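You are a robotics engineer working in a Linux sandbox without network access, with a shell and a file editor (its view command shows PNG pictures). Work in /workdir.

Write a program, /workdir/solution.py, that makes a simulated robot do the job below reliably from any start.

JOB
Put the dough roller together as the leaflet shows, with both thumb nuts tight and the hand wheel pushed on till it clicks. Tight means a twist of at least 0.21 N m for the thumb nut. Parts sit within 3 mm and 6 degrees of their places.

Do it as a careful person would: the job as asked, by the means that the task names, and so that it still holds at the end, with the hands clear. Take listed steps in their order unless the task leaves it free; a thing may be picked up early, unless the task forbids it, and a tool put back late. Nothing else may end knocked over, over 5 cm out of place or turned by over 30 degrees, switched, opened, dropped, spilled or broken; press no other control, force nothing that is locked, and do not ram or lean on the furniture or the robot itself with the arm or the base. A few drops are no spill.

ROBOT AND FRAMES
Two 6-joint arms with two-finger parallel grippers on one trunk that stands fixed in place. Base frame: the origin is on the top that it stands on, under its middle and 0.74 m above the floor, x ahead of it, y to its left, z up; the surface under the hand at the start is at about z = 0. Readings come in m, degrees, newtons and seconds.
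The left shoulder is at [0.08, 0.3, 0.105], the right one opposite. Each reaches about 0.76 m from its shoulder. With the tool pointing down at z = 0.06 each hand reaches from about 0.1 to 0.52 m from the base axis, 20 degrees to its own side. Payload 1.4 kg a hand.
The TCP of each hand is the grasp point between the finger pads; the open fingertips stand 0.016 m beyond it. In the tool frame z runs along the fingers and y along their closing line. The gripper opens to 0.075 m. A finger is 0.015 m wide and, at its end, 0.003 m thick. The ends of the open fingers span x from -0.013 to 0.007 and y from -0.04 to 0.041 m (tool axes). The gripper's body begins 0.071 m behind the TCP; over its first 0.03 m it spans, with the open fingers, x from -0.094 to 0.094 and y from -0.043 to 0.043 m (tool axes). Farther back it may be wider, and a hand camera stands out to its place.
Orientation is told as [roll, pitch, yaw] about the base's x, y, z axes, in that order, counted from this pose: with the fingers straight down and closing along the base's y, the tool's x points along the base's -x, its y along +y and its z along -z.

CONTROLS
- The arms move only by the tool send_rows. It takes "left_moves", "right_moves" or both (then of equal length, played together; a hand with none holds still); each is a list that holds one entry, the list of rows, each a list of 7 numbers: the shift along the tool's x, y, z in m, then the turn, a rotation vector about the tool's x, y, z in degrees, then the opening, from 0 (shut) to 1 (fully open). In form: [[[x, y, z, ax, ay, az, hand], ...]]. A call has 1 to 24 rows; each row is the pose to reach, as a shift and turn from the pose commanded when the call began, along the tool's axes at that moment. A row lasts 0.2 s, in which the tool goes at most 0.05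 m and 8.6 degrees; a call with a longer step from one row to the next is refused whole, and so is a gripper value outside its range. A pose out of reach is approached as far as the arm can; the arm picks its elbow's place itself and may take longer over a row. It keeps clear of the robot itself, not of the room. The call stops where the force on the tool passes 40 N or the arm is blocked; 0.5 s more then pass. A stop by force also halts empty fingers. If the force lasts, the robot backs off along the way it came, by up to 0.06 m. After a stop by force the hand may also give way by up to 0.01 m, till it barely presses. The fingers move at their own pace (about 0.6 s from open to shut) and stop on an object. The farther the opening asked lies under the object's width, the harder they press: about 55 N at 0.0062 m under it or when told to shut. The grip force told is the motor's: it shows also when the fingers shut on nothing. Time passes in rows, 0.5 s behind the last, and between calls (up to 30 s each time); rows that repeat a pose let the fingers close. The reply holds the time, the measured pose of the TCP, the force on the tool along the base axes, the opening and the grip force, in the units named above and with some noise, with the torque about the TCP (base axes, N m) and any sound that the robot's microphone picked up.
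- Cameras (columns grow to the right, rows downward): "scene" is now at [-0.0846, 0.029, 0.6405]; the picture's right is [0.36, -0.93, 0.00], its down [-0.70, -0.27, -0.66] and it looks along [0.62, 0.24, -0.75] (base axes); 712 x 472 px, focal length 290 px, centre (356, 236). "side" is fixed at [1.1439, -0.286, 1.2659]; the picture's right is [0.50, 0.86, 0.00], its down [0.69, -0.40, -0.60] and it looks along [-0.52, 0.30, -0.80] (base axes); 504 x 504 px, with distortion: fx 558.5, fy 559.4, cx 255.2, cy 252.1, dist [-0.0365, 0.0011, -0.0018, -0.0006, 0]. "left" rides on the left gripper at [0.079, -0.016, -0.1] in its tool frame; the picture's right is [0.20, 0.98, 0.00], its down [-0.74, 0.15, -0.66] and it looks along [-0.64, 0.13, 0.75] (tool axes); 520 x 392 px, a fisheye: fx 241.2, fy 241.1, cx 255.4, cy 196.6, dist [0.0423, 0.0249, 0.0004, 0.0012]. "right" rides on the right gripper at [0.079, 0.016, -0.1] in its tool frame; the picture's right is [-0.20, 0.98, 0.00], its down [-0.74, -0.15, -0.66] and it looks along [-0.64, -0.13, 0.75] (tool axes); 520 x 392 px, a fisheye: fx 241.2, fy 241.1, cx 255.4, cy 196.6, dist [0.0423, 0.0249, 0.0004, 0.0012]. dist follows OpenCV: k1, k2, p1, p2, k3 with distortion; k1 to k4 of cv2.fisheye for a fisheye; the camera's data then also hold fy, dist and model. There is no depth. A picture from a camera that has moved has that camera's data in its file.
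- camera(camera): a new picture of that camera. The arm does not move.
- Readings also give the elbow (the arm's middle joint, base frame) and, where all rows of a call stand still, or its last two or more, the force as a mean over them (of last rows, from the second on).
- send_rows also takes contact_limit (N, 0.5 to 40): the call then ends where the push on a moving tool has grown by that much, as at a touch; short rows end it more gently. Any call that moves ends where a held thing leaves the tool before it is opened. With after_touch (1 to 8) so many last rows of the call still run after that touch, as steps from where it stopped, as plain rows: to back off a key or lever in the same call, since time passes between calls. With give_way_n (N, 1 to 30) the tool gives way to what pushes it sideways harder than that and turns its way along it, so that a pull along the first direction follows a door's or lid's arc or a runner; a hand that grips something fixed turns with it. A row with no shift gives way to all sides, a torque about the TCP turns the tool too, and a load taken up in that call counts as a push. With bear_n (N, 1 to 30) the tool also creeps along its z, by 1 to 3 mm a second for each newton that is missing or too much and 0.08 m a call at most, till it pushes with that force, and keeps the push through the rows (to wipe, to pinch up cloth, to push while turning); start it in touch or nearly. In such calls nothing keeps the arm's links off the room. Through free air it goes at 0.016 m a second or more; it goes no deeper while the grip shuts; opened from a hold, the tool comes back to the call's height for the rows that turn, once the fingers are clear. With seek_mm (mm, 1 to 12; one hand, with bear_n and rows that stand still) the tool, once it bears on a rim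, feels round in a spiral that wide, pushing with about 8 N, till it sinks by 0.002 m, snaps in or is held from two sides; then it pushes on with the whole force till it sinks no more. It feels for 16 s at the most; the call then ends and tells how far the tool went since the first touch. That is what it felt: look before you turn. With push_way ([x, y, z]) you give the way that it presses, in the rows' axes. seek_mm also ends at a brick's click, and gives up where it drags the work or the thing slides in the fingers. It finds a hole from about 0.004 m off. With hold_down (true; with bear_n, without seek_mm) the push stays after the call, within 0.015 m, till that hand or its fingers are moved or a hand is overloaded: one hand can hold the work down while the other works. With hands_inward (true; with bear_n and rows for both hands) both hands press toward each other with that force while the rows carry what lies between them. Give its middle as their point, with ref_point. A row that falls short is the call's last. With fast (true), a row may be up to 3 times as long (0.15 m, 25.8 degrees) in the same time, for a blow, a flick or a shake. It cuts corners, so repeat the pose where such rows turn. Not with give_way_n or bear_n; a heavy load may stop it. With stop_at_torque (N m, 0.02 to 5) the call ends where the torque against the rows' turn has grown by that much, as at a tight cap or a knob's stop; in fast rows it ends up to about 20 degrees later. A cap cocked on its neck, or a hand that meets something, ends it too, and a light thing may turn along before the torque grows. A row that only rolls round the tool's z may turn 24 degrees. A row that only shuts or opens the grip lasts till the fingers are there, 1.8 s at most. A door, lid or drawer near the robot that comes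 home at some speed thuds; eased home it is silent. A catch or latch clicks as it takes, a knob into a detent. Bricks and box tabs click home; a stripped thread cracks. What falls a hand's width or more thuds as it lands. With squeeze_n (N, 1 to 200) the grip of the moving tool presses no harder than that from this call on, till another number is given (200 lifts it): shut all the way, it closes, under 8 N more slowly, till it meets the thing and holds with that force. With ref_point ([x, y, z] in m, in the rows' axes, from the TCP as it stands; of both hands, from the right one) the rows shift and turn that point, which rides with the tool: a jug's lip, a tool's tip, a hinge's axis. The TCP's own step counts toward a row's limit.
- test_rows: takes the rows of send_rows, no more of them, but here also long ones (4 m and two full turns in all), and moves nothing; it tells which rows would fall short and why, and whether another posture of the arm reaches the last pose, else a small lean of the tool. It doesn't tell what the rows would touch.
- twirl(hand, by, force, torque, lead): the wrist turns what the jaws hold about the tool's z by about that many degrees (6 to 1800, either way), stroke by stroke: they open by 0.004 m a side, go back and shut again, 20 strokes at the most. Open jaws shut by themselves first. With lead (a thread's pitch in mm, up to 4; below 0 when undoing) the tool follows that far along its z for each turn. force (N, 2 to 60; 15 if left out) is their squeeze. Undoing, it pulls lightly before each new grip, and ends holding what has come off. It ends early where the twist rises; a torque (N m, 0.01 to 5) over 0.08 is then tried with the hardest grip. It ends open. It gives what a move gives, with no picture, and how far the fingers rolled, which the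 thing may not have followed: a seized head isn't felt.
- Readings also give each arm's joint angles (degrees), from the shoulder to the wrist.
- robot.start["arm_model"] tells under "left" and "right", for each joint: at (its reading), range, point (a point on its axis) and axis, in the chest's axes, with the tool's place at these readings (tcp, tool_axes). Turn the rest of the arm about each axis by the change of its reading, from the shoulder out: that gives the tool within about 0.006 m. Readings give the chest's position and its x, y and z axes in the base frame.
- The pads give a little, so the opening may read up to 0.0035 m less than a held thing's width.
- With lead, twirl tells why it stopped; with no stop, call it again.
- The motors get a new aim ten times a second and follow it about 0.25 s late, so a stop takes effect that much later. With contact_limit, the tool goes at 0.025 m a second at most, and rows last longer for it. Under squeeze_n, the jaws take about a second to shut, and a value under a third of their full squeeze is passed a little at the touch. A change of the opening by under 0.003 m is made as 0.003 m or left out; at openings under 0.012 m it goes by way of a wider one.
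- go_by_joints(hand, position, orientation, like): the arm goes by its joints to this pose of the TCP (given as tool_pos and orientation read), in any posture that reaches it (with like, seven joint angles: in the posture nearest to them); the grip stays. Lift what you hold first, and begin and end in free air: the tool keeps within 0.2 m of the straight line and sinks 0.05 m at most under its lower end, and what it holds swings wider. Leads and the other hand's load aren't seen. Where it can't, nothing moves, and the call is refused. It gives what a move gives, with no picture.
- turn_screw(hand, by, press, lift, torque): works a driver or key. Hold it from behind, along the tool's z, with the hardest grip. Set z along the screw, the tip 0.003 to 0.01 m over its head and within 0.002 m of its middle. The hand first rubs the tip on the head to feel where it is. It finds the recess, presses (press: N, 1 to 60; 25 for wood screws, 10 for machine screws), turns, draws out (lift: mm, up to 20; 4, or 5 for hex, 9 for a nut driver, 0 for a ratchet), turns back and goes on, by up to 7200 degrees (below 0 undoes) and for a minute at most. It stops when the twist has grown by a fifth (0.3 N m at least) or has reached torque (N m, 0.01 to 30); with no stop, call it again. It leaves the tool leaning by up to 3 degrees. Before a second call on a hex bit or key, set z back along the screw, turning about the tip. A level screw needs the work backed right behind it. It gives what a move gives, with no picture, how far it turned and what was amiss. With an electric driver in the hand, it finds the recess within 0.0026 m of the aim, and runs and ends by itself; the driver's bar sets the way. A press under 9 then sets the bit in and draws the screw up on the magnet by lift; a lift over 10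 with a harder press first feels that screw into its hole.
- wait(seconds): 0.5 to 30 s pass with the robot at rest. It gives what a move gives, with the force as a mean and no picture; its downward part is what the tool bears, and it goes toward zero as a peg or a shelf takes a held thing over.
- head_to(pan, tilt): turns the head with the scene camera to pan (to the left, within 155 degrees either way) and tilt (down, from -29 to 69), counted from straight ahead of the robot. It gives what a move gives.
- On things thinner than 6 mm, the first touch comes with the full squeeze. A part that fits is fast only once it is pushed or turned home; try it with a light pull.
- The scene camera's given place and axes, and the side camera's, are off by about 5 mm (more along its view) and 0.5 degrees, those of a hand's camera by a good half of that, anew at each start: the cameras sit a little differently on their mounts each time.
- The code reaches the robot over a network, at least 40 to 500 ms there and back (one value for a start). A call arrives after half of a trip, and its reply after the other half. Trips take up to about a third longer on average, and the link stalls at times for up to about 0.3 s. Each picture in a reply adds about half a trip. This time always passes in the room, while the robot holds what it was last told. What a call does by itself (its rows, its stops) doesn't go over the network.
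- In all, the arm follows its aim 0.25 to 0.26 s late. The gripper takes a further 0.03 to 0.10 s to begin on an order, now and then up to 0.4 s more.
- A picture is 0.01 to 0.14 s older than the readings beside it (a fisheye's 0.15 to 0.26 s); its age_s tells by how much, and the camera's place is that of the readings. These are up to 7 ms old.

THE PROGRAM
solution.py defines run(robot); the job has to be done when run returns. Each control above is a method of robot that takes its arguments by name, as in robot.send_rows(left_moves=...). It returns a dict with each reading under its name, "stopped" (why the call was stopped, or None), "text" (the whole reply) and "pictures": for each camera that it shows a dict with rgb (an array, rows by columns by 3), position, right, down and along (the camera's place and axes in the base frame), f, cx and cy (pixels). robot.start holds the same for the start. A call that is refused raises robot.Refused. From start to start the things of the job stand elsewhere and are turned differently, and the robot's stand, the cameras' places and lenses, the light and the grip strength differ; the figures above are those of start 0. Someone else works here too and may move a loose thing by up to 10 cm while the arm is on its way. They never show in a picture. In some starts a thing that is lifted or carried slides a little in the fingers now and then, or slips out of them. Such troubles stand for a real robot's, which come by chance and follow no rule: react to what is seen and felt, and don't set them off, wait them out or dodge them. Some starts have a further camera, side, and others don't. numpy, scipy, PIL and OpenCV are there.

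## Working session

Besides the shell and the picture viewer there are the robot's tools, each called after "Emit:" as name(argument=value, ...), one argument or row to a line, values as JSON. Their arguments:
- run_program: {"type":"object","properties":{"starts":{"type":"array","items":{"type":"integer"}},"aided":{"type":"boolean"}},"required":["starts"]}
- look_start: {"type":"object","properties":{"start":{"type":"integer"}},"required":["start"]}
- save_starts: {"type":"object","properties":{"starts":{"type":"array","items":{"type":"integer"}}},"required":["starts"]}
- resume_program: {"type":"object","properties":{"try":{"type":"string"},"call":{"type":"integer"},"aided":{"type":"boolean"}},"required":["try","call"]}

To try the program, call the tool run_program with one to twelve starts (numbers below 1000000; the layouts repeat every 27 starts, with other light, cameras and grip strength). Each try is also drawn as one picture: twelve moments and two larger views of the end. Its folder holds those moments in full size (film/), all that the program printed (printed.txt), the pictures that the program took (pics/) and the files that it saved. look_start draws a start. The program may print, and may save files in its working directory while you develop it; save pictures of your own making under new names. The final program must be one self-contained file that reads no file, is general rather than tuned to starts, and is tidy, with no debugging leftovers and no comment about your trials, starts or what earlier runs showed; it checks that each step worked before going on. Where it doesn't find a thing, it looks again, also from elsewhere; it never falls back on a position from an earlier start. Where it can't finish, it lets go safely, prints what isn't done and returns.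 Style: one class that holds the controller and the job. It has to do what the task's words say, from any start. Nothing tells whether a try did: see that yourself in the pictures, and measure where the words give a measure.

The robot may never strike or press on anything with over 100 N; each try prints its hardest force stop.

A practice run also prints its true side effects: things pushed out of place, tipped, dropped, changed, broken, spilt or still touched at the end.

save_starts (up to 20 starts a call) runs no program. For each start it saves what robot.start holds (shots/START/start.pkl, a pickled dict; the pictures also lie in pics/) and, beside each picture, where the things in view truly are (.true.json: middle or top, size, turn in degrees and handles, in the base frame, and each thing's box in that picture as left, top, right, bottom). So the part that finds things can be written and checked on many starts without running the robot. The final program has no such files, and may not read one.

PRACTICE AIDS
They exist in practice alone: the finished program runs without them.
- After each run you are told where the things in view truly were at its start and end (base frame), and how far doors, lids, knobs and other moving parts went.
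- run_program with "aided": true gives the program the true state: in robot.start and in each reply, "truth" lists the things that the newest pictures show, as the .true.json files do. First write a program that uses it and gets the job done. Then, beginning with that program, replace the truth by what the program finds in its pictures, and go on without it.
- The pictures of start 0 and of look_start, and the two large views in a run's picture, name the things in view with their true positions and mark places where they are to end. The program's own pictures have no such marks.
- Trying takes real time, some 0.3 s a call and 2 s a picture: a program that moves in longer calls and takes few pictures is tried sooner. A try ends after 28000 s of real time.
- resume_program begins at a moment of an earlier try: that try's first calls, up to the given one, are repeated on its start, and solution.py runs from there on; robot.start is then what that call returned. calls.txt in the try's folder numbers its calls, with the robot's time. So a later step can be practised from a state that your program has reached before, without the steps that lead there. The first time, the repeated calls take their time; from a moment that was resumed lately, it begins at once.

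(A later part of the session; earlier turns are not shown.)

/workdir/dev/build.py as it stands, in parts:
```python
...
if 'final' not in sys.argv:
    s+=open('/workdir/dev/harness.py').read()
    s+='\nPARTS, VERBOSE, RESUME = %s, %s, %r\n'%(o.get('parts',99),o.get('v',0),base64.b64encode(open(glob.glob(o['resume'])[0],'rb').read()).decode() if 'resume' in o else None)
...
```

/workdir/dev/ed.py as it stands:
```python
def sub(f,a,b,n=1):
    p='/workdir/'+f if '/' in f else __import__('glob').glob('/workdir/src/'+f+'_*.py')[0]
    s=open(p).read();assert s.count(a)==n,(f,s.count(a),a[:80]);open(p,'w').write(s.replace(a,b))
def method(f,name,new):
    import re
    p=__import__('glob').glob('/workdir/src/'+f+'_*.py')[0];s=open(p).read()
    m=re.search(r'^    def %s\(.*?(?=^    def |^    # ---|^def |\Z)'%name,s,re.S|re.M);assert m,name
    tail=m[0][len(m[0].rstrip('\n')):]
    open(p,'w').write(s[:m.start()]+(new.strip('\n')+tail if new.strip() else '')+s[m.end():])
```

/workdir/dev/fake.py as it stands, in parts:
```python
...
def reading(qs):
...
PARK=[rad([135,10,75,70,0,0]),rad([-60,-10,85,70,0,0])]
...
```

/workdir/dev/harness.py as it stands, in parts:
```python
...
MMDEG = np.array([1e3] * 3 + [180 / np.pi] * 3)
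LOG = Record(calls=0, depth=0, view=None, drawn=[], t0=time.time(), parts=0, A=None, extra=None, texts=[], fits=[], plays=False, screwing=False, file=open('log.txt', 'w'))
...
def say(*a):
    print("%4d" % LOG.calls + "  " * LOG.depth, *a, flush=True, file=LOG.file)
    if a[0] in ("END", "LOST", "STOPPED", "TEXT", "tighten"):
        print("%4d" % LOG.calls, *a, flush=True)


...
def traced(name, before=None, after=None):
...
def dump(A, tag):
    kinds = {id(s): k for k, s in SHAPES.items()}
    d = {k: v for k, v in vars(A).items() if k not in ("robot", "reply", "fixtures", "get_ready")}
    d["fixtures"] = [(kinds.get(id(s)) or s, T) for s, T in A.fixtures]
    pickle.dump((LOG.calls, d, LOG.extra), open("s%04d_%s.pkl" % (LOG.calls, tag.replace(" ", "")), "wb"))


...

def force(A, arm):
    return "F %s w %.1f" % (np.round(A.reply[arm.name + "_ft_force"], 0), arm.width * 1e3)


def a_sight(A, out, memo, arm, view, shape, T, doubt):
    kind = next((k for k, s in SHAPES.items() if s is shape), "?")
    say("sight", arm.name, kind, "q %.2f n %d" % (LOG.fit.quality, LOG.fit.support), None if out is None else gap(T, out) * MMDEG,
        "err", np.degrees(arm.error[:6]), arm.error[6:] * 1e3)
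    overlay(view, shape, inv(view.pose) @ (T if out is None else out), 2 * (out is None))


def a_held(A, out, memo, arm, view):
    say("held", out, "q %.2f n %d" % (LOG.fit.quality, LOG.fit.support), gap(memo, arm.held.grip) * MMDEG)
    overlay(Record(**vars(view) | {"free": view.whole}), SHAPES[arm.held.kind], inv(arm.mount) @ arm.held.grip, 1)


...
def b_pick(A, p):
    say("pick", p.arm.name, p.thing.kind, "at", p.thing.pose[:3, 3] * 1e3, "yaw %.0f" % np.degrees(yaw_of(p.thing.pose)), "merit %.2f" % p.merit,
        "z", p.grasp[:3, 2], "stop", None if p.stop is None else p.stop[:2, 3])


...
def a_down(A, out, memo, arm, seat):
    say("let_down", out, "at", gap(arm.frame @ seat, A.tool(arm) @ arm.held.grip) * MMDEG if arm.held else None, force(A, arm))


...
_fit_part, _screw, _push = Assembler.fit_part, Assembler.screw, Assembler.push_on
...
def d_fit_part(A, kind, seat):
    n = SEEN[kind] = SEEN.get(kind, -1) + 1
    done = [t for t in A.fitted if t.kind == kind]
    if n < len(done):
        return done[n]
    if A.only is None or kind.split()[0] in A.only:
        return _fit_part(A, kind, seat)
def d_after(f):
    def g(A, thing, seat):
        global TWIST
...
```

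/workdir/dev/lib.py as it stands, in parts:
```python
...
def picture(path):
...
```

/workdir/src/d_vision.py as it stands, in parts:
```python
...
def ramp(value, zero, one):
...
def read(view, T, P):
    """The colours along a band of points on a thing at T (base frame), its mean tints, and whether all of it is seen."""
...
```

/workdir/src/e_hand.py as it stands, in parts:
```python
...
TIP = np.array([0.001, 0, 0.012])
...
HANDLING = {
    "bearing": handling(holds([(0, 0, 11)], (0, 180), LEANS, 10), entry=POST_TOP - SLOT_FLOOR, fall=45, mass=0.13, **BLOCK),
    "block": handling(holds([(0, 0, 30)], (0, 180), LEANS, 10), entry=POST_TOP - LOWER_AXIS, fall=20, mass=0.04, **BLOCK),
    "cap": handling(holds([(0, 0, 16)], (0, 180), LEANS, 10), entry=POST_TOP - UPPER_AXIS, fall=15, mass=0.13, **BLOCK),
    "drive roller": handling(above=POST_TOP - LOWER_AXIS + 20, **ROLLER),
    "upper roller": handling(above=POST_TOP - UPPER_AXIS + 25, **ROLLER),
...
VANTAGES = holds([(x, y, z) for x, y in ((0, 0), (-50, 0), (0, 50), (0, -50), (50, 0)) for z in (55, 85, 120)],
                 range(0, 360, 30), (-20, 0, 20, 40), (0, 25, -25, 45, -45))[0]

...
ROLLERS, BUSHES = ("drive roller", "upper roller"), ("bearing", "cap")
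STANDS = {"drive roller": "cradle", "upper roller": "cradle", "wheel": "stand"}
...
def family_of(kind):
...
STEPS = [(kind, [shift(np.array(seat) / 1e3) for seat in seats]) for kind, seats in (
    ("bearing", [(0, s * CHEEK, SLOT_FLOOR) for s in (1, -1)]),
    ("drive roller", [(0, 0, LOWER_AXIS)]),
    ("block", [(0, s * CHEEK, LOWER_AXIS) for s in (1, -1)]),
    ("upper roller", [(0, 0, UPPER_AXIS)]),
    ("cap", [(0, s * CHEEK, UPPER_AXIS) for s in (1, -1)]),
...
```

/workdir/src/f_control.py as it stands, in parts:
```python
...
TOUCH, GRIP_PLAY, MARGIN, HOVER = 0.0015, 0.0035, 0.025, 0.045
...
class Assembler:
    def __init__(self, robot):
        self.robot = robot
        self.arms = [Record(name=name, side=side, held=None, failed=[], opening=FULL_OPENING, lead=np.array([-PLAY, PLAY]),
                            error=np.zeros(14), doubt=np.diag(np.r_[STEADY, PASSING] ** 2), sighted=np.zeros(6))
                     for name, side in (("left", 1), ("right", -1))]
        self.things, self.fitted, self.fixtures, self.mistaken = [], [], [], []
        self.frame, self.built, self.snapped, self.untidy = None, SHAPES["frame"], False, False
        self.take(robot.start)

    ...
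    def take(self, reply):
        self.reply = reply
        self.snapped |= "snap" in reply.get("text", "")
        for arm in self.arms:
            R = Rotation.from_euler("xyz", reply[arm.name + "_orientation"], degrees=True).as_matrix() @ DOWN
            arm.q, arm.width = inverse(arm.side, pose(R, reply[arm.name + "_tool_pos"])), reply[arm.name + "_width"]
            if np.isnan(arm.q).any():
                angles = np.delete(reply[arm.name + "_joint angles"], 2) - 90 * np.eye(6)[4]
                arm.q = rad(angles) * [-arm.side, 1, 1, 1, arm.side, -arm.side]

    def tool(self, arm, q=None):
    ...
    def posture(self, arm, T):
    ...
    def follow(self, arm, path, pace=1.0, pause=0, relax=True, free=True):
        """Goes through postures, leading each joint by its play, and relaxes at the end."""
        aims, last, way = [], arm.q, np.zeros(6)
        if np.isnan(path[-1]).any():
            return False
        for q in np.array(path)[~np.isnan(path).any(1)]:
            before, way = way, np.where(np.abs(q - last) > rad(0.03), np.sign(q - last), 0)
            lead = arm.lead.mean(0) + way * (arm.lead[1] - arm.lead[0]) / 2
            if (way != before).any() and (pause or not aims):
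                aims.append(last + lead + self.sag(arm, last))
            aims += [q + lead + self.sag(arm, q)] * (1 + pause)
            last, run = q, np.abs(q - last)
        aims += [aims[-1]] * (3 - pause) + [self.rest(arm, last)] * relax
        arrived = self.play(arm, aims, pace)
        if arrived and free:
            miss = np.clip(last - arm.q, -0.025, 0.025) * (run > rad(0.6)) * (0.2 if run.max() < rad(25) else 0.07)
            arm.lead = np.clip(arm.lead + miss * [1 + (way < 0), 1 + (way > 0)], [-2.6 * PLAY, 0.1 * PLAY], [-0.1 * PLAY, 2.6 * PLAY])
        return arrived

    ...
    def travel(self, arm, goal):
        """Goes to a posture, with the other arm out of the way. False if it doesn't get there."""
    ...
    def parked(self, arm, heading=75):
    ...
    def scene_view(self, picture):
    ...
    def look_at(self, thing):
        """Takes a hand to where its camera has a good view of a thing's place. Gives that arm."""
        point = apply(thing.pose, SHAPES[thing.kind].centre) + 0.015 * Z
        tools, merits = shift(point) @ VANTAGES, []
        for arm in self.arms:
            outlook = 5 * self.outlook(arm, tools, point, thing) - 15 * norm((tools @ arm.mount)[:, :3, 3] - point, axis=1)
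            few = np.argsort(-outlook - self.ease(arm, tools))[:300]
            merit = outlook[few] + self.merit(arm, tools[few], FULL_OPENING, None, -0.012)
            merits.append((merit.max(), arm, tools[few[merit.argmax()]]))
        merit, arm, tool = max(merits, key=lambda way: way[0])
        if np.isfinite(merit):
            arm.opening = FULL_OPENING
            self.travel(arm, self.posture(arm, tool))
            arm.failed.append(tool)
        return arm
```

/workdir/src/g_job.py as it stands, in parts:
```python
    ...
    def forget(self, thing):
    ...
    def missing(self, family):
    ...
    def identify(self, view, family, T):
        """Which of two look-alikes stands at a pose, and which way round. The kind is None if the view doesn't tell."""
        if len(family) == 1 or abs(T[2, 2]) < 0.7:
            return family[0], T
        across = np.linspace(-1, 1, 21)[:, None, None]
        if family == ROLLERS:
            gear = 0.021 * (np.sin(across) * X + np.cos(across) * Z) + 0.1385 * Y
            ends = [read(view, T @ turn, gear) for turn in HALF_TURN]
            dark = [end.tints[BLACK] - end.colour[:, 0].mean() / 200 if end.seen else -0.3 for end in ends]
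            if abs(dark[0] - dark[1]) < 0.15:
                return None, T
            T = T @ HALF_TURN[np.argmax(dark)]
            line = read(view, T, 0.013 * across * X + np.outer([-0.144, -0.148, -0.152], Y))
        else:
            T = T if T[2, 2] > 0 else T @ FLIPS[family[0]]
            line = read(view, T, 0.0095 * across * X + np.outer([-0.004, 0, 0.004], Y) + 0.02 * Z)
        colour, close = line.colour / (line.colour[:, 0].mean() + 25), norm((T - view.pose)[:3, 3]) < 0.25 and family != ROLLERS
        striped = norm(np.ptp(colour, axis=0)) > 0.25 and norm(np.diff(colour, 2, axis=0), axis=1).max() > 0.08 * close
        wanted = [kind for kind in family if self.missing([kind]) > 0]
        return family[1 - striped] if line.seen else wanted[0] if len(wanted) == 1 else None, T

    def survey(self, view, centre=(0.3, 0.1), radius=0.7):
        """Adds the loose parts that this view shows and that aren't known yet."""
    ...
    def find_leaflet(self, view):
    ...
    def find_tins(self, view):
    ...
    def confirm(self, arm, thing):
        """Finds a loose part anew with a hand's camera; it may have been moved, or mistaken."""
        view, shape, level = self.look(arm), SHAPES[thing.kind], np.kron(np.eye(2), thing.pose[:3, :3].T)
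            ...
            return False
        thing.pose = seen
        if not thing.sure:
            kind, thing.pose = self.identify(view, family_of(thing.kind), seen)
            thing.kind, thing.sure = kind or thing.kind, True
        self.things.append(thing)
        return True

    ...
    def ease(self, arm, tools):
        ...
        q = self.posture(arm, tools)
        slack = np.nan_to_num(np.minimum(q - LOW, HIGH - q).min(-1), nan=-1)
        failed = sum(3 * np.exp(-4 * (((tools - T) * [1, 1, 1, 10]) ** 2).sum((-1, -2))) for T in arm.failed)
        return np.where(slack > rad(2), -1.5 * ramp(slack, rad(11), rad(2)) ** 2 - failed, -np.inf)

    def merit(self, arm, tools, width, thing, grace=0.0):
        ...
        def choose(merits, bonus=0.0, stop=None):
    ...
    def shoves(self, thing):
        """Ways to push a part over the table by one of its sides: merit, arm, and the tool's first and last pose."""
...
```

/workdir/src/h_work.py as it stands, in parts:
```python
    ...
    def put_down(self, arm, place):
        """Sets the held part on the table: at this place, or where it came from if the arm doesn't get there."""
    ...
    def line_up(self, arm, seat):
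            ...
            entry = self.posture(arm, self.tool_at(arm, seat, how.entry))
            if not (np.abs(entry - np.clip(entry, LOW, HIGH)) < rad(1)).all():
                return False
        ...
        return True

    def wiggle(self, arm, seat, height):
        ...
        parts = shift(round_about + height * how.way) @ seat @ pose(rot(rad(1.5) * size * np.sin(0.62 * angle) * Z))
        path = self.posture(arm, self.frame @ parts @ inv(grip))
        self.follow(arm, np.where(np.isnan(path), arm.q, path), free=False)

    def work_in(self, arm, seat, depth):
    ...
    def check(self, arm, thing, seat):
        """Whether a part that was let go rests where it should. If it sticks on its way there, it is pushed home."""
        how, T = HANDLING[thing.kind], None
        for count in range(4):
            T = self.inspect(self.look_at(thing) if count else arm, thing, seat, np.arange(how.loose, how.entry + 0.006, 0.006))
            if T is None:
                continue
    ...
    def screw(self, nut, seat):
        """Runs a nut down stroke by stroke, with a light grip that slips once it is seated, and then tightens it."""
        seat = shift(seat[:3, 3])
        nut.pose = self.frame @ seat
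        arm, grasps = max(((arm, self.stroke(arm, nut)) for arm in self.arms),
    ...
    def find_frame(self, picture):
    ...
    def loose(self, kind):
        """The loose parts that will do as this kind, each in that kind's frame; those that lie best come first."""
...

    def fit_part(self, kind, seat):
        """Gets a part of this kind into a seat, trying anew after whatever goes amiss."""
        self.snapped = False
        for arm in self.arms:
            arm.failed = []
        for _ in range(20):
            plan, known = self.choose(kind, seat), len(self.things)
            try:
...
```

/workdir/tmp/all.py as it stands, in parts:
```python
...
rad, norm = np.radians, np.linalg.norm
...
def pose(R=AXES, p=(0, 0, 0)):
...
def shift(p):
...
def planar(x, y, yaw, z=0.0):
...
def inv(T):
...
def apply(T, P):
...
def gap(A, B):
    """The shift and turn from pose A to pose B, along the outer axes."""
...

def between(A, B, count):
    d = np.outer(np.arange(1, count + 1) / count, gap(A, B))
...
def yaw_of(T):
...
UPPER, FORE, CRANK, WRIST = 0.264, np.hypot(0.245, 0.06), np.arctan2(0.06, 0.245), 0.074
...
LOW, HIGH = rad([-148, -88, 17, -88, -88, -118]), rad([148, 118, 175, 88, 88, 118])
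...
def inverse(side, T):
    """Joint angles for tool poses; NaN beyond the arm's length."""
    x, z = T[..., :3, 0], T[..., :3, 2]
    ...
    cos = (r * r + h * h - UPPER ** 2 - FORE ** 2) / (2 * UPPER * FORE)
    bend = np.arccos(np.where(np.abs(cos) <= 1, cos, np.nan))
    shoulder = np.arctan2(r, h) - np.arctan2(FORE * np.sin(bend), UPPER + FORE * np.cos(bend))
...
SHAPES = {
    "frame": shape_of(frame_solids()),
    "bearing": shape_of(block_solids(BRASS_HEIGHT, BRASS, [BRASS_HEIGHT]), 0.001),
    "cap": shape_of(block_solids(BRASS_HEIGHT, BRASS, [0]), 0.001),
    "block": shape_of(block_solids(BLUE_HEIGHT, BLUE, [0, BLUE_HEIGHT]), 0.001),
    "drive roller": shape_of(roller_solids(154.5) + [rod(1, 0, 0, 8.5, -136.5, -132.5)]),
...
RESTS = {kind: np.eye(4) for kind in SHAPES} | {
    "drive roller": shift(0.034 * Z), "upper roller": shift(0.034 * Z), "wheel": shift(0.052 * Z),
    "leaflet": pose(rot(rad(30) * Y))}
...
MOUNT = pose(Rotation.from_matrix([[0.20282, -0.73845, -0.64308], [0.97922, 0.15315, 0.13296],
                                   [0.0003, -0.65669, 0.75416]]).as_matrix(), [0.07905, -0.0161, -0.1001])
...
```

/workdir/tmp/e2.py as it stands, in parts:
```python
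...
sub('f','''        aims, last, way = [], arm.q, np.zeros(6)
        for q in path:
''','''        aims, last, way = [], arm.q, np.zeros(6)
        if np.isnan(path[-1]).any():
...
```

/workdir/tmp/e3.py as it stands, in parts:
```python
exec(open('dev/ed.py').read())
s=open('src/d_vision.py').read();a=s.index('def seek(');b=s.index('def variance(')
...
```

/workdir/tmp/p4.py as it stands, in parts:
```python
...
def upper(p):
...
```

```bash
cd /workdir && python3 - <<'E'
exec(open('dev/ed.py').read())
sub('e','(-20, 0, 20, 40), (0, 25, -25, 45, -45))[0]','(-20, 0, 20, 40), 0, (0, 25, -25, 45, -45))[0]')
E
cat dev/lib.py dev/fake.py tmp/u15.py dev/log.sh; ls runs | tail -30; ls shots | wc -l
```

```text
import glob,json,pickle,sys,time
import os
_s=''.join(open(_f).read() for _f in sorted(glob.glob('/workdir/src/*.py')));open('/workdir/tmp/all.py','w').write(_s);exec(compile(_s,'/workdir/tmp/all.py','exec'))
np.set_printoptions(suppress=True,linewidth=170,precision=4)
def picture(path):
    d=json.load(open(path+'.json')); d['rgb']=cv2.imread(path+'.png')[...,::-1].copy(); return d
def sheet(ims,cols,out,gamma=1):
    h=max(i.shape[0] for i in ims);w=max(i.shape[1] for i in ims);rows=-(-len(ims)//cols)
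    W=np.zeros((rows*h,cols*w,3),np.uint8)
    for k,im in enumerate(ims): W[k//cols*h:k//cols*h+im.shape[0],k%cols*w:k%cols*w+im.shape[1]]=im
    cv2.imwrite(out,(255*(W[...,::-1]/255.)**gamma).astype(np.uint8))
COLS=[(0,255,0),(0,255,255),(255,0,255),(255,255,0)]
def draw(view,items,sc=2,crop=None,occ=True):
    "items: (shape, pose in camera frame)"
    im=cv2.resize(view.rgb,None,fx=sc,fy=sc,interpolation=cv2.INTER_CUBIC);im=(255*(im/255.)**.8).astype(np.uint8);us=[]
    for k,(sh,T) in enumerate(items):
        P=edges_in(view,sh,T,[it for j,it in enumerate(items) if j!=k] if occ else ())[0]
        if not len(P): us.append(np.zeros((0,2)));continue
        uv=project(view,apply(T,P));us.append(uv)
        for u in (uv+.5)*sc-.5: cv2.circle(im,(int(round(u[0])),int(round(u[1]))),0 if sc<4 else 1,COLS[k%4],-1)
    if crop is not None and len(us[0]):
        lo=np.maximum((us[0].min(0)-crop)*sc,0).astype(int);hi=((us[0].max(0)+crop)*sc).astype(int);im=im[lo[1]:hi[1],lo[0]:hi[0]]
    return im[::-1,::-1].copy() if view.fisheye else im
def tintim(v):
    C=np.array([[0,0,0],[255,255,255],[255,0,0],[0,80,255],[0,200,0],[255,200,0]]);im=np.clip(np.tensordot(v.tints,C,(0,0)),0,255).astype(np.uint8);im[v.free==0]//=4;im[v.free==0]+=40
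    return im[::-1,::-1].copy() if v.fisheye else im
def scenes(st): return [f[:-4] for f in sorted(glob.glob(glob.glob(f'/workdir/runs/00[789]_start{st}/pics')[0]+'/*scene.png'))]
def marks(view,shape,T,others=(),sc=2,im=None):
    "edge points coloured by support: green on edge, red off, blue no edge"
    P,tangent,weight=edges_in(view,shape,T,others);Q=apply(T,P);px=project(view,Q);run=(project(view,Q+.01*tangent@T[:3,:3].T)-px)*100
    off,clear=match(view,px,unit(run)[:,::-1]*[1,-1],2)
    im=cv2.resize(view.rgb,None,fx=sc,fy=sc,interpolation=cv2.INTER_CUBIC);im=(255*(im/255.)**.8).astype(np.uint8)
    for u,o,c in zip((px+.5)*sc-.5,off,clear): cv2.circle(im,(int(round(u[0])),int(round(u[1]))),1,(0,120,255) if c<.4 else (0,255,0) if abs(o)<.9 else (255,0,255),-1)
    return im[::-1,::-1].copy() if view.fisheye else im
exec(open('/workdir/dev/lib.py').read())
def reading(qs):
    d={'stopped':None}
    for (n,side),q in zip((('left',1),('right',-1)),qs):
        T=forward(side,q)[0];d[n+'_tool_pos']=T[:3,3];d[n+'_orientation']=Rotation.from_matrix(T[:3,:3]@DOWN).as_euler('xyz',degrees=True);d[n+'_width']=.075
    return d
PARK=[rad([135,10,75,70,0,0]),rad([-60,-10,85,70,0,0])]
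def world(st):
    A=Assembler(Record(start=reading(PARK)));ps=[picture(f) for f in scenes(st)[-3:]]
    f=A.find_frame(ps[0]);vs=[A.scene_view(p) for p in ps];l=A.find_leaflet(vs[0])
    for v in (vs[1],vs[0],vs[2]): A.survey(v)
    return A,vs,f,l
def campose(p): return pose(rot(rotvec(np.array([p['right'],p['down'],p['along']]).T)),p['position'])
def replay010():
    d=pickle.load(open('/workdir/shots/0/start.pkl','rb'));A=Assembler(Record(start=d));A.find_frame(d['pictures']['scene'])
    for arm in A.arms:
        arm.told=inv(forward(arm.side,arm.q)[0])@campose(d['pictures'][arm.name]);arm.mount=find_mount(view_of(d['pictures'][arm.name]),arm.side,.075)[0]
    return A
def shot(A,path,width):
    p=picture(path);arm=A.arms['right' in path];arm.q=inverse(arm.side,campose(p)@inv(arm.told));arm.width=width
    A.robot=Record(camera=lambda camera:{'pictures':{camera:p}});return arm,A.look(arm)
def state(f):
    A=Assembler(Record(start=reading(PARK)));n,d,extra=pickle.load(open(glob.glob(f)[0],'rb'))
    d["fixtures"] = [(SHAPES[s] if isinstance(s, str) else s, T) for s, T in d["fixtures"]];vars(A).update(d);return A,extra
exec(open('dev/fake.py').read())
def load(st):
    A=Assembler(Record(start=reading(PARK)));fr,fx,th=pickle.load(open(f'tmp/w{st}.pkl','rb'))
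    A.frame=fr;A.fixtures+=list(zip([SHAPES['frame'],SHAPES['mast'],SHAPES['leaflet']],fx));A.things=th
    A.fixtures+=[(SHAPES['tin'],T) for T in pickle.load(open('tmp/tins.pkl','rb'))[st]]
    for t in th: t.pose=planar(*t.pose[:2,3],yaw_of(t.pose))@RESTS[t.kind]
    for a in A.arms:a.frame=fr
    return A
def desc(p):
    z=p.grasp[:3,2];sk=np.degrees(norm(gap(p.grasp,p.tool)[3:]));y=apply(p.grasp,TIP)[1]*1e3
    return ('k%d'%sk if sk>1 else '')+('y%d'%round(y) if abs(y)>1 else '')
if __name__=='__main__':
  for st in map(int,sys.argv[1:]):
    A=load(st);t0=time.time();out=[]
    for kind,seats in STEPS:
        for seat in seats:
            txt=kind[:3]+':'
            for k in range(4):
                things=[t for t in A.things if t.kind==kind]
                gives=[A.giving(a,things[0] if things else Record(kind=kind),seat) for a in A.arms]
                if not things: txt+='?%.1f'%max(g.max() for _,g in gives);A.fitted.append(Record(kind=kind,pose=A.frame@seat));break
                p=max((A.plan(t,gives) for t in things),key=lambda p:p.merit)
                if kind not in ON_STANDS and p.reach<-2.5:
                    m,arm,a,b=max(A.shoves(p.thing),key=lambda w:w[0],default=[-np.inf]*4)
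                    if np.isfinite(m): p.thing.pose=p.thing.pose@shift((b-a)[:3,3]*6/7);txt+='S%s%.1f(%d,%d)>'%(arm.name[0],m,*p.thing.pose[:2,3]*1e3);continue
                txt+=p.arm.name[0].upper()+'%.1f'%-p.merit
                if not np.isfinite(p.merit): txt+='!!!(give%.1f take%.1f)'%(max(g.max() for _,g in gives),max(A.taking(a,p.thing,p.thing.pose).merit.max() for a in A.arms))
                else: txt+=desc(p)+('(r%.1f)'%p.reach if p.reach<-2 else '')
                if p.stop is not None: p.thing.pose=p.stop;txt+='>';continue
                A.forget(p.thing);p.thing.pose=A.frame@seat;A.fitted.append(p.thing);break
            out.append(txt)
    print(st,'%.0fs'%(time.time()-t0),' '.join(out),flush=True)
#!/bin/bash
# log.sh run [from] [to] [width]
grep -v "joints allow\|stops so far\|clock: " /workdir/runs/$1/log.txt | sed 's/ err \[.*//; s/  */ /g' | awk -v a=${2:-0} -v b=${3:-99999} '($1+0>=a && $1+0<=b) || $1+0==0' | cut -c1-${4:-190}
023_start4
023_start7
024_start7
025_start0
025_start10
025_start13
025_start17
025_start19
025_start2
025_start25
025_start26
025_start3
025_start5
025_start6
025_start8
026_start0
026_start3
026_start5
027_start0
027_start1
027_start13
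027_start15
027_start19
027_start2
027_start23
027_start25
027_start26
027_start4
027_start7
027_start8
40
```

```bash
cd /workdir && cat > tmp/e4.py <<'E'
exec(open('dev/ed.py').read())
sub('a','"""Joint angles for tool poses; NaN beyond the arm\'s length."""','"""Joint angles for tool poses. Toward a pose beyond its length the arm is stretched out."""')
sub('a','np.arccos(np.where(np.abs(cos) <= 1, cos, np.nan))','np.arccos(np.clip(cos, -1, np.cos(LOW[2] - CRANK)))')
sub('f','''            if np.isnan(arm.q).any():
                angles = np.delete(reply[arm.name + "_joint angles"], 2) - 90 * np.eye(6)[4]
                arm.q = rad(angles) * [-arm.side, 1, 1, 1, arm.side, -arm.side]
''','')
sub('f','''        if np.isnan(path[-1]).any():
            return False
        for q in np.array(path)[~np.isnan(path).any(1)]:
''','''        for q in path:
''')
sub('f','held=None, failed=[], opening','held=None, failed=[], looked=[], opening')
sub('f','''            outlook = 5 * self.outlook(arm, tools, point, thing) - 15 * norm((tools @ arm.mount)[:, :3, 3] - point, axis=1)
''','''            far = norm((tools @ arm.mount)[:, :3, 3] - point, axis=1)
            outlook = 5 * self.outlook(arm, tools, point, thing) - 15 * far - 3 * likeness(tools, arm.looked)
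''')
sub('f','''            arm.failed.append(tool)
''','''            arm.looked.append(tool)
''')
sub('a','''def between(A''','''def likeness(poses, others):
    """For each pose, how many of the others are about the same."""
    return sum(np.exp(-4 * (((poses - T) * [1, 1, 1, 10]) ** 2).sum((-1, -2))) for T in others)


def between(A''')
sub('g','''        slack = np.nan_to_num(np.minimum(q - LOW, HIGH - q).min(-1), nan=-1)
        failed = sum(3 * np.exp(-4 * (((tools - T) * [1, 1, 1, 10]) ** 2).sum((-1, -2))) for T in arm.failed)
        return np.where(slack > rad(2), -1.5 * ramp(slack, rad(11), rad(2)) ** 2 - failed, -np.inf)
''','''        slack = np.minimum(q - LOW, HIGH - q).min(-1)
        return np.where(slack > rad(2), -1.5 * ramp(slack, rad(11), rad(2)) ** 2 - 3 * likeness(tools, arm.failed), -np.inf)
''')
sub('g','''        wanted = [kind for kind in family if self.missing([kind]) > 0]
''','''        wanted = [kind for kind in family if kind in ROLLERS and self.missing([kind]) > 0]
''')
sub('g','''        thing.pose = seen
        if not thing.sure:
            kind, thing.pose = self.identify(view, family_of(thing.kind), seen)
            thing.kind, thing.sure = kind or thing.kind, True
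''','''        thing.pose = seen
        if not thing.sure:
            kind, T = self.identify(view, family_of(thing.kind), seen)
            if kind:
                thing.kind, thing.pose, thing.sure = kind, T, True
''')
sub('h','''if not (np.abs(entry - np.clip(entry, LOW, HIGH)) < rad(1)).all():''','''if entry[2] < LOW[2] + 0.01 or np.abs(entry - np.clip(entry, LOW, HIGH)).max() > rad(1):''')
sub('h','''        path = self.posture(arm, self.frame @ parts @ inv(grip))
        self.follow(arm, np.where(np.isnan(path), arm.q, path), free=False)
''','''        self.follow(arm, self.posture(arm, self.frame @ parts @ inv(grip)), free=False)
''')
sub('h','''        how, T = HANDLING[thing.kind], None
        for count in range(4):
''','''        how, T = HANDLING[thing.kind], None
        seat = planar(*seat[:2, 3], yaw_of(seat), seat[2, 3]) if how.way[2] else seat
        for count in range(4):
''')
sub('h','''        self.snapped = False
        for arm in self.arms:
            arm.failed = []
        for _ in range(20):
''','''        self.begin_afresh()
        for _ in range(20):
''')
sub('h','''    def fit_part(self''','''    def begin_afresh(self):
        self.snapped = False
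        for arm in self.arms:
            arm.failed, arm.looked = [], []

    def fit_part(self''')
sub('h','''        seat = shift(seat[:3, 3])
        nut.pose''','''        self.begin_afresh()
        nut.pose''')
sub('h','''        for arm in self.arms:
            if arm.held:
                with suppress(InterruptedError):
                    self.put_down(arm, arm.held.home)
        for arm in self.arms:
            self.travel(arm, self.parked(arm))
''','''        troubles = InterruptedError, RuntimeError, self.robot.Refused
        for arm in sorted(self.arms, key=lambda arm: not arm.held):
            with suppress(*troubles):
                if arm.held:
                    self.put_down(arm, arm.held.home)
            with suppress(*troubles):
                self.travel(arm, self.parked(arm))
''')
H='dev/harness.py'
sub(H,'''if k not in ("robot", "reply", "fixtures", "get_ready")}''','''if k not in ("robot", "reply", "fixtures", "get_ready", "built")}''')
sub(H,'''def force(A, arm):''','''_seek = seek
def seek(*a, **k):
    LOG.fit = _seek(*a, **k)
    return LOG.fit


def force(A, arm):''')
sub(H,'''def a_sight(A, out, memo, arm, view, shape, T, doubt):
    kind = next((k for k, s in SHAPES.items() if s is shape), "?")''','''def a_sight(A, out, memo, arm, view, shape, T, doubt, enough):
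    kind = next((k for k, s in SHAPES.items() if s is shape), "built")''')
sub(H,'''arm.error[6:] * 1e3)''','''arm.error[6:8] * 1e3, arm.error[8:] * MMDEG)''')
sub(H,'''say("held", out, "q''','''say("held", "q''')
sub(H,'''"stop", None if p.stop is None else p.stop[:2, 3])''','''"up", p.thing.pose[2, :3], "stop", None if p.last else (p.goal[:2, 3], p.goal[2, :3]))''')
s=open(H).read().replace('arm.frame','A.frame');open(H,'w').write(s)
import re
s=open(H).read()
s=re.sub(r'traced\("holding".*\n','''traced("mind_grip", lambda A, arm: arm.held and abs(arm.width - arm.held.width) > GRIP_PLAY and say("LOST", arm.held.kind, "w %.1f" % (arm.width * 1e3), "at", A.tool(arm)[:3, 3] * 1e3))
traced("look_at", lambda A, t: say("look_at", t.kind, t.pose[:3, 3] * 1e3))
traced("hunt", lambda A, t: say("HUNT", t.kind, t.pose[:3, 3] * 1e3))
traced("push", lambda A, t, p, f: say("PUSH", t.kind, p * 1e3))
traced("confirm", None, lambda A, out, m, arm, t: say("confirm", out, t.kind, t.sure, t.pose[:3, 3] * 1e3, "up", t.pose[2, :3]))
traced("choose", lambda A, *a: time.process_time(), lambda A, out, m, *a: say("chose merit %.1f reach %.1f in %.1f s" % (out.merit, out.reach, time.process_time() - m)))
''',s)
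s=s.replace('''a[0] in ("END", "LOST", "STOPPED", "TEXT", "tighten")''','''a[0] in ("END", "LOST", "STOPPED", "TEXT", "tighten", "HUNT", "PUSH")''')
s=s.replace('''        return _fit_part(A, kind, seat)
''','''        return _fit_part(A, kind, seat)
    return Record(pose=shift(-5 * Z), done=True)
''')
open(H,'w').write(s)
E
python3 tmp/e4.py && cat > tmp/u15.py <<'E'
exec(open('dev/fake.py').read())
def load(st):
    A=Assembler(Record(start=reading(PARK)));fr,fx,th=pickle.load(open(f'tmp/w{st}.pkl','rb'))
    A.frame=planar(*fr[:2,3],yaw_of(fr));fx=[A.frame]+list(fx[1:]);A.fixtures+=list(zip([SHAPES['frame'],SHAPES['mast'],SHAPES['leaflet']],fx));A.things=th
    A.fixtures+=[(SHAPES['tin'],T) for T in pickle.load(open('tmp/tins.pkl','rb'))[st]]
    for t in th: t.pose=planar(*t.pose[:2,3],yaw_of(t.pose))@RESTS[t.kind];t.sure=True;t.home=None
    for a in A.arms:a.mount=np.diag([1,a.side,1,1])@MOUNT@np.diag([a.side,1,1,1])
    A.search=lambda *a:None
    return A
def desc(p):
    z=p.grasp[:3,2];sk=np.degrees(norm(gap(p.grasp,p.tool)[3:]));y=apply(p.grasp,TIP)[1]*1e3
    return ('k%d'%sk if sk>1 else '')+('y%d'%round(y) if abs(y)>1 else '')
def step(A,kind,seat):
    txt=kind[:3]+':'
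    for k in range(6):
        things=A.loose(kind)
        if not things or things[0].pose[2,2]<-.5 and A.missing(BUSHES)>0: txt+='?';A.fitted.append(Record(kind=kind,pose=A.frame@seat));break
        p=A.choose(kind,seat);A.untidy=False
        if kind not in STANDS and p.reach<-2.5:
            m,arm,a,b=max(A.shoves(p.thing),key=lambda w:w[0],default=[-np.inf]*4)
            if np.isfinite(m): p.thing.pose=p.thing.pose@shift((b-a)[:3,3]*6/7);txt+='S%s%.1f(%d,%d)>'%(arm.name[0],m,*p.thing.pose[:2,3]*1e3);continue
        txt+=p.arm.name[0].upper()+'%.1f'%-p.merit
        if not np.isfinite(p.merit): txt+='!!!(reach%.1f)'%p.reach
        else: txt+=desc(p)+('(r%.1f)'%p.reach if p.reach<-2 else '')
        if not p.last and np.isfinite(p.merit): p.thing.pose=p.goal;txt+='>';continue
        if kind in STANDS: A.fixtures.append((SHAPES[STANDS[kind]],p.thing.pose))
        A.forget(p.thing);p.thing.pose=A.frame@seat;A.fitted.append(p.thing);break
    return txt
if __name__=='__main__':
  for st in map(int,sys.argv[1:]):
    A=load(st);t0=time.time();out=[step(A,kind,seat) for kind,seats in STEPS for seat in seats]
    print(st,'%.0fs'%(time.time()-t0),' '.join(out),flush=True)
E
(timeout 550 python3 tmp/u15.py 0 2 > tmp/o1.txt 2>&1 &  timeout 550 python3 tmp/u15.py 19 26 > tmp/o2.txt 2>&1; wait; cat tmp/o1.txt tmp/o2.txt)
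```

```text
0 8s bea:L0.7 bea:L0.8 dri:? blo:R2.1>L0.6 blo:L1.9>L0.4 upp:? cap:L2.6 cap:L0.4 bri:L4.8y55 nut:L0.0 nut:R1.6>L0.0 pla:L1.7 pla:L4.5k14y20(r-2.0)>L0.5 whe:L1.1
2 9s bea:L0.7 bea:Sr-8.5(104,180)>R4.4k15(r-2.1)>L0.7 dri:? blo:L0.6 blo:R1.5 upp:? cap:L2.5 cap:R1.7 bri:? nut:L0.0 nut:L0.1 pla:L1.4y-20 pla:R2.8y20>L0.5 whe:L1.1
19 12s bea:L2.9>L0.8 bea:Sl-7.0(9,150)>Sl-1.6(-48,135)>L0.8 dri:L1.9y1 blo:R2.3>L0.7 blo:Sl-0.5(114,-42)>L0.4 upp:L0.9y3 cap:Sr-5.1(99,-122)>R4.8>L3.2 cap:? bri:Sl-10.3(723,478)>Sl-10.2(734,419)>Linf!!!(reach-inf) nut:L1.0 nut:R3.8(r-2.3)>L0.0 pla:R1.8y20 pla:L0.5 whe:Linf!!!(reach-4.0)
26 13s bea:R2.2>L0.7 bea:Sr-8.2(139,-286)>Sr-7.8(151,-345)>R3.7k29(r-2.4) dri:L0.2y-1 blo:L0.6 blo:R1.6 upp:L0.1y-3 cap:L3.0 cap:R0.6 bri:L1.7y-25 nut:L0.5 nut:R0.2 pla:R3.1>L1.5 pla:R2.5y-45>L0.5 whe:R1.6
```

```bash
cd /workdir && grep -l LOST runs/027_*/log.txt; grep LOST runs/027_*/log.txt | head -20; ls runs/027_start0/pics | head -20; ls runs/027_start0/*.pkl | head -5; ls runs/025_start3/pics | head; cat dev/set027.py
```

```text
runs/027_start2/log.txt
runs/027_start25/log.txt
runs/027_start4/log.txt
runs/027_start7/log.txt
runs/027_start2/log.txt:  25     LOST bearing w 0.0 at [309.9  365.5  190.15]
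runs/027_start25/log.txt:  29     LOST bearing w 0.0 at [419.88 234.48 186.88]
runs/027_start4/log.txt: 125     LOST block w 0.0 at [ 389.97 -347.74   35.75]
runs/027_start7/log.txt: 773     LOST plate w 0.0 at [370.58 107.47 121.29]
000_left.json
000_left.png
000_right.json
000_right.png
000_scene.json
000_scene.png
000_side.json
000_side.png
015_scene.json
015_scene.png
019_scene.json
019_scene.png
027_scene.json
027_scene.png
030_left.json
030_left.png
036_right.json
036_right.png
040_left.json
040_left.png
runs/027_start0/data.pkl
runs/027_start0/s0029_bearing.pkl
runs/027_start0/s0037_put.pkl
runs/027_start0/s0067_bearing.pkl
runs/027_start0/s0076_put.pkl
000_left.json
000_left.png
000_right.json
000_right.png
000_scene.json
000_scene.png
000_side.json
000_side.png
004_scene.json
004_scene.png
import re
def looks(run):
    "list of Records: call, path, arm name, error before, error after, state file, held kind/grip, width, what, q"
    d=f'/workdir/runs/{run}/';pics=sorted([f for f in glob.glob(d+'pics/*.png') if '/000_' not in f],key=lambda f:int(f.split('/')[-1].split('_')[0]))
    calls=[int(l.split()[0]) for l in open(d+'calls.txt') if 'camera' in l];P=dict(zip(calls,pics));D=pickle.load(open(d+'data.pkl','rb'))
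    S=sorted((int(f.split('/')[-1][1:5]),os.path.getmtime(f),'screw' in f or 'push' in f,f) for f in glob.glob(d+'s[0-9]*.pkl'));S.sort(key=lambda s:(s[0],s[2]));err={'left':np.zeros(8),'right':np.zeros(8)};out=[]
    for l in open(d+'log.txt'):
        m=re.match(r'\s*(\d+)\s+sight (\w+) ([a-z ]+) q ([\d.]+) n (\d+) (.*) err \[(.*)\] \[(.*)\]',l)
        if not m: continue
        n,name=int(m[1]),m[2];after=np.r_[rad(np.array(m[7].split(),float)),np.array(m[8].split(),float)/1e3]
        if n in P:
            sf=[s[3] for s in S if s[0]<n]
            if sf:
                prev=[r for r in D if r[0]<n][-1];nxt=([r for r in D if r[0]>n]+[prev])[0]
                held=prev[2];grip=nxt[3] if nxt[2] else prev[3]
                w=.048 if 'screw' in sf[-1] or 'tighten' in sf[-1] else .022 if 'push' in sf[-1] else .075
                if m[3]!='frame': w=min(HANDLING[m[3]].width+.016,.075)
                if held: w=HANDLING[held].width-.0005
                out.append(Record(run=run,call=n,path=P[n][:-4],name=name,before=err[name],after=after,state=sf[-1],held=held,grip=grip,width=w,what=m[3],q=float(m[4]),n=int(m[5]),ok='None' not in m[6],posture=prev[5]))
        err[name]=after
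    return out
def setup(L,after=False):
    A,_=state(L.state);arm=A.arms[L.name=='right'];arm.q,arm.width,arm.error=L.posture,L.width,(L.after if after else L.before).copy()
    if L.held and not arm.held: arm.held=Record(kind=L.held)
    if not L.held and arm.held: A.forget(arm.held);arm.held=None
    if L.held: arm.held.grip=L.grip
    return A,arm,A.hand_view(arm,picture(L.path))
```

```bash
cd /workdir && cat > tmp/v1.py <<'E'
exec(open('dev/fake.py').read())
for st in sys.argv[1:]:
    d=f'runs/027_start{st}/';fs=sorted(glob.glob(d+'pics/0[0-2]*_scene.png'))
    n,S,_=pickle.load(open(sorted(glob.glob(d+'s0*bearing.pkl'))[0],'rb'))
    A=Assembler(Record(start=pickle.load(open(f'shots/{st}/start.pkl','rb'))));t0=time.time()
    A.find_frame(picture(fs[0][:-4]))
    for f,h in zip(fs[1:4],(145,145,-80)):
        A.take(reading([rad([h,45,25,80,0,0]),rad([-130,20,62,80,0,0])]))
        v=A.scene_view(picture(f[:-4]));A.find_leaflet(v);A.find_tins(v);A.survey(v)
    new=[(t.kind,t.pose[:2,3]) for t in A.things];old=[(t.kind,t.pose[:2,3]) for t in S['things']]
    diff=lambda a,b:[(k,(p*1e3).round()) for k,p in a if not any(k==j and norm(p-q)<.015 for j,q in b)]
    print(st,len(fs),'%.0fs'%(time.time()-t0),len(new),len(old),'only new',diff(new,old),'only old',diff(old,new),(gap(A.frame,S['frame'])*1e3).round(1),flush=True)
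E
(python3 tmp/v1.py 0 1 2 4 7 8 > tmp/o1.txt 2>&1 & python3 tmp/v1.py 13 15 19 23 25 26 > tmp/o2.txt 2>&1; wait; cat tmp/o1.txt tmp/o2.txt)
```

```text
0 4 7s 14 14 only new [] only old [] [-2.2 -0.9  0.   0.   0.  -0.5]
1 3 5s 14 14 only new [] only old [] [-0.5 -0.1  0.   0.   0.  -0.6]
2 4 6s 14 14 only new [] only old [] [-1.3 -0.5  0.   0.   0.  -1.1]
4 3 5s 14 14 only new [] only old [] [-0.2 -0.1  0.   0.   0.  -1. ]
7 4 5s 13 14 only new [('nut', array([ 136., -106.]))] only old [('nut', array([541., 433.])), ('block', array([ 559., -109.]))] [ 0.2  0.   0.   0.   0.  -0.7]
8 3 5s 14 14 only new [] only old [] [-1.6 -0.2  0.   0.   0.  -0.3]
13 3 6s 14 14 only new [] only old [] [-0.7 -0.1  0.   0.   0.  -0.8]
15 4 6s 13 14 only new [] only old [('wheel', array([ 460., -157.]))] [ 4.4  1.5  0.   0.   0.  -0.6]
19 4 6s 13 14 only new [] only old [('cap', array([227.,  -6.]))] [-3.  -0.6  0.   0.   0.  -1.2]
23 3 5s 14 14 only new [] only old [] [ 0.6  0.2  0.   0.   0.  -1. ]
25 3 5s 13 14 only new [] only old [('upper roller', array([404., 440.]))] [ 2.7  0.5  0.   0.   0.  -1.2]
26 3 5s 14 14 only new [] only old [] [ 1.   0.2  0.   0.   0.  -0.9]
```

```bash
cd /workdir && grep -h "pick .* nut\|known" runs/027_start7/log.txt | cut -c1-260; grep -h "known" runs/027_start15/log.txt runs/027_start25/log.txt| cut -c1-260; python3 dev/build.py parts=3 cap=900
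```

```text
   9   known drive(393,330) wheel(421,-220) plate(400,-94) plate(636,-125) block(152,-236) beari(256,96) cap(272,-195) beari(230,2) cap(295,-282) nut(545,-292) nut(541,433)
  11   known drive(393,330) wheel(421,-220) plate(400,-94) plate(636,-125) block(152,-236) beari(256,96) cap(272,-195) beari(230,2) cap(295,-282) nut(545,-292) nut(541,433) bridg(413,591)
  18   known drive(393,330) wheel(421,-220) plate(400,-94) plate(636,-125) block(152,-236) beari(256,96) cap(272,-195) beari(230,2) cap(295,-282) nut(545,-292) nut(541,433) bridg(413,591) upper(383,407)
  34   known drive(393,330) wheel(421,-220) plate(400,-94) plate(636,-125) block(152,-236) beari(256,96) cap(272,-195) beari(230,2) cap(295,-282) nut(545,-292) nut(541,433) bridg(413,591) upper(383,407) block(558,-109)
 290   pick left nut at [541.17 433.27   0.  ] yaw -3 merit -0.02 z [ 0.42  0.   -0.91] stop None
 293   pick right nut at [ 545.26 -292.15    0.  ] yaw -3 merit -1.52 z [ 0.17 -0.3  -0.94] stop [0.28 0.1 ]
 308   pick left nut at [280.4  98.1   0. ] yaw 135 merit -0.02 z [-0.42  0.   -0.91] stop None
 312     known wheel(421,-220) plate(400,-94) plate(636,-125) nut(280,90) nut(139,-100)
 490   pick right nut at [ 139.25 -100.78    0.  ] yaw -3 merit -0.11 z [ 0.57  0.   -0.82] stop None
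 779     known wheel(421,-220) plate(274,114)
   9   known drive(390,426) plate(232,-3) plate(644,-145) block(445,-341) block(209,219) beari(301,278) cap(284,-138) beari(191,-211) cap(372,-66) nut(266,-276) nut(463,5)
  11   known drive(390,426) plate(232,-3) plate(644,-145) block(445,-341) block(209,219) beari(301,278) cap(284,-138) beari(191,-211) cap(372,-66) nut(266,-276) nut(463,5) upper(406,520) bridg(404,725)
  21   known drive(390,426) plate(232,-3) plate(644,-145) block(445,-341) block(209,219) beari(301,278) cap(284,-138) beari(191,-211) cap(372,-66) nut(266,-276) nut(463,5) upper(406,520) bridg(404,725) wheel(460,-157)
   9   known plate(294,-93) plate(626,-117) block(141,83) block(476,-409) beari(433,-77) beari(219,-201) cap(301,-187) cap(314,-289) nut(149,-243) nut(492,-90)
  11   known plate(294,-93) plate(626,-117) block(141,83) block(476,-409) beari(433,-77) beari(219,-201) cap(301,-187) cap(314,-289) nut(149,-243) nut(492,-90) drive(368,367) upper(404,440) wheel(383,-204) bridg(380,579)
  14     known plate(294,-93) plate(626,-117) block(141,83) block(476,-409) beari(433,-77) cap(301,-187) cap(314,-289) nut(149,-243) nut(492,-90) drive(368,367) upper(404,440) wheel(383,-204) bridg(380,579) beari(150,-127)
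  49     known plate(294,-93) plate(626,-117) block(141,83) block(476,-409) cap(301,-187) cap(314,-289) nut(149,-243) nut(492,-90) drive(368,367) upper(404,440) wheel(383,-204) bridg(380,579) beari(198,-180) beari(166,-141)
```

Emit:
run_program(
  starts=[2,25,19,26],
)

```text
start 2: the program ran to its end; ended at 178 s after 63 calls; force stops 0; side effects: none; picture: runs/028_start2/film.png
truly, at the start (base frame, m): 
truly, at the end (base frame, m): 
  56 HUNT bearing [ 99.65 169.61  -1.58]
Stopped: the bearing can't be reached. Not done: bearing, drive roller, block, block, upper roller, cap, cap, bridge, nut, nut, plate, plate, wheel.

start 25: the program ran to its end; ended at 281 s after 120 calls; force stops 0; side effects: none; picture: runs/028_start25/film.png
truly, at the start (base frame, m): 
truly, at the end (base frame, m):

start 19: the program ran to its end; ended at 487 s after 242 calls; force stops 0; side effects: none; picture: runs/028_start19/film.png
truly, at the start (base frame, m): 
truly, at the end (base frame, m): 
  85 HUNT bearing [  6.   144.78   2.5 ]
  95 HUNT bearing [-48.88 173.66   0.12]

start 26: the program ran to its end; ended at 246 s after 89 calls; force stops 0; side effects: none; picture: runs/028_start26/film.png
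truly, at the start (base frame, m): 
truly, at the end (base frame, m): 
  38 HUNT bearing [160.06 100.46  -0.22]
  71 HUNT bearing [ 140.8  -292.42    1.11]
Stopped: the bearing can't be reached. Not done: bearing, drive roller, block, block, upper roller, cap, cap, bridge, nut, nut, plate, plate, wheel.
```

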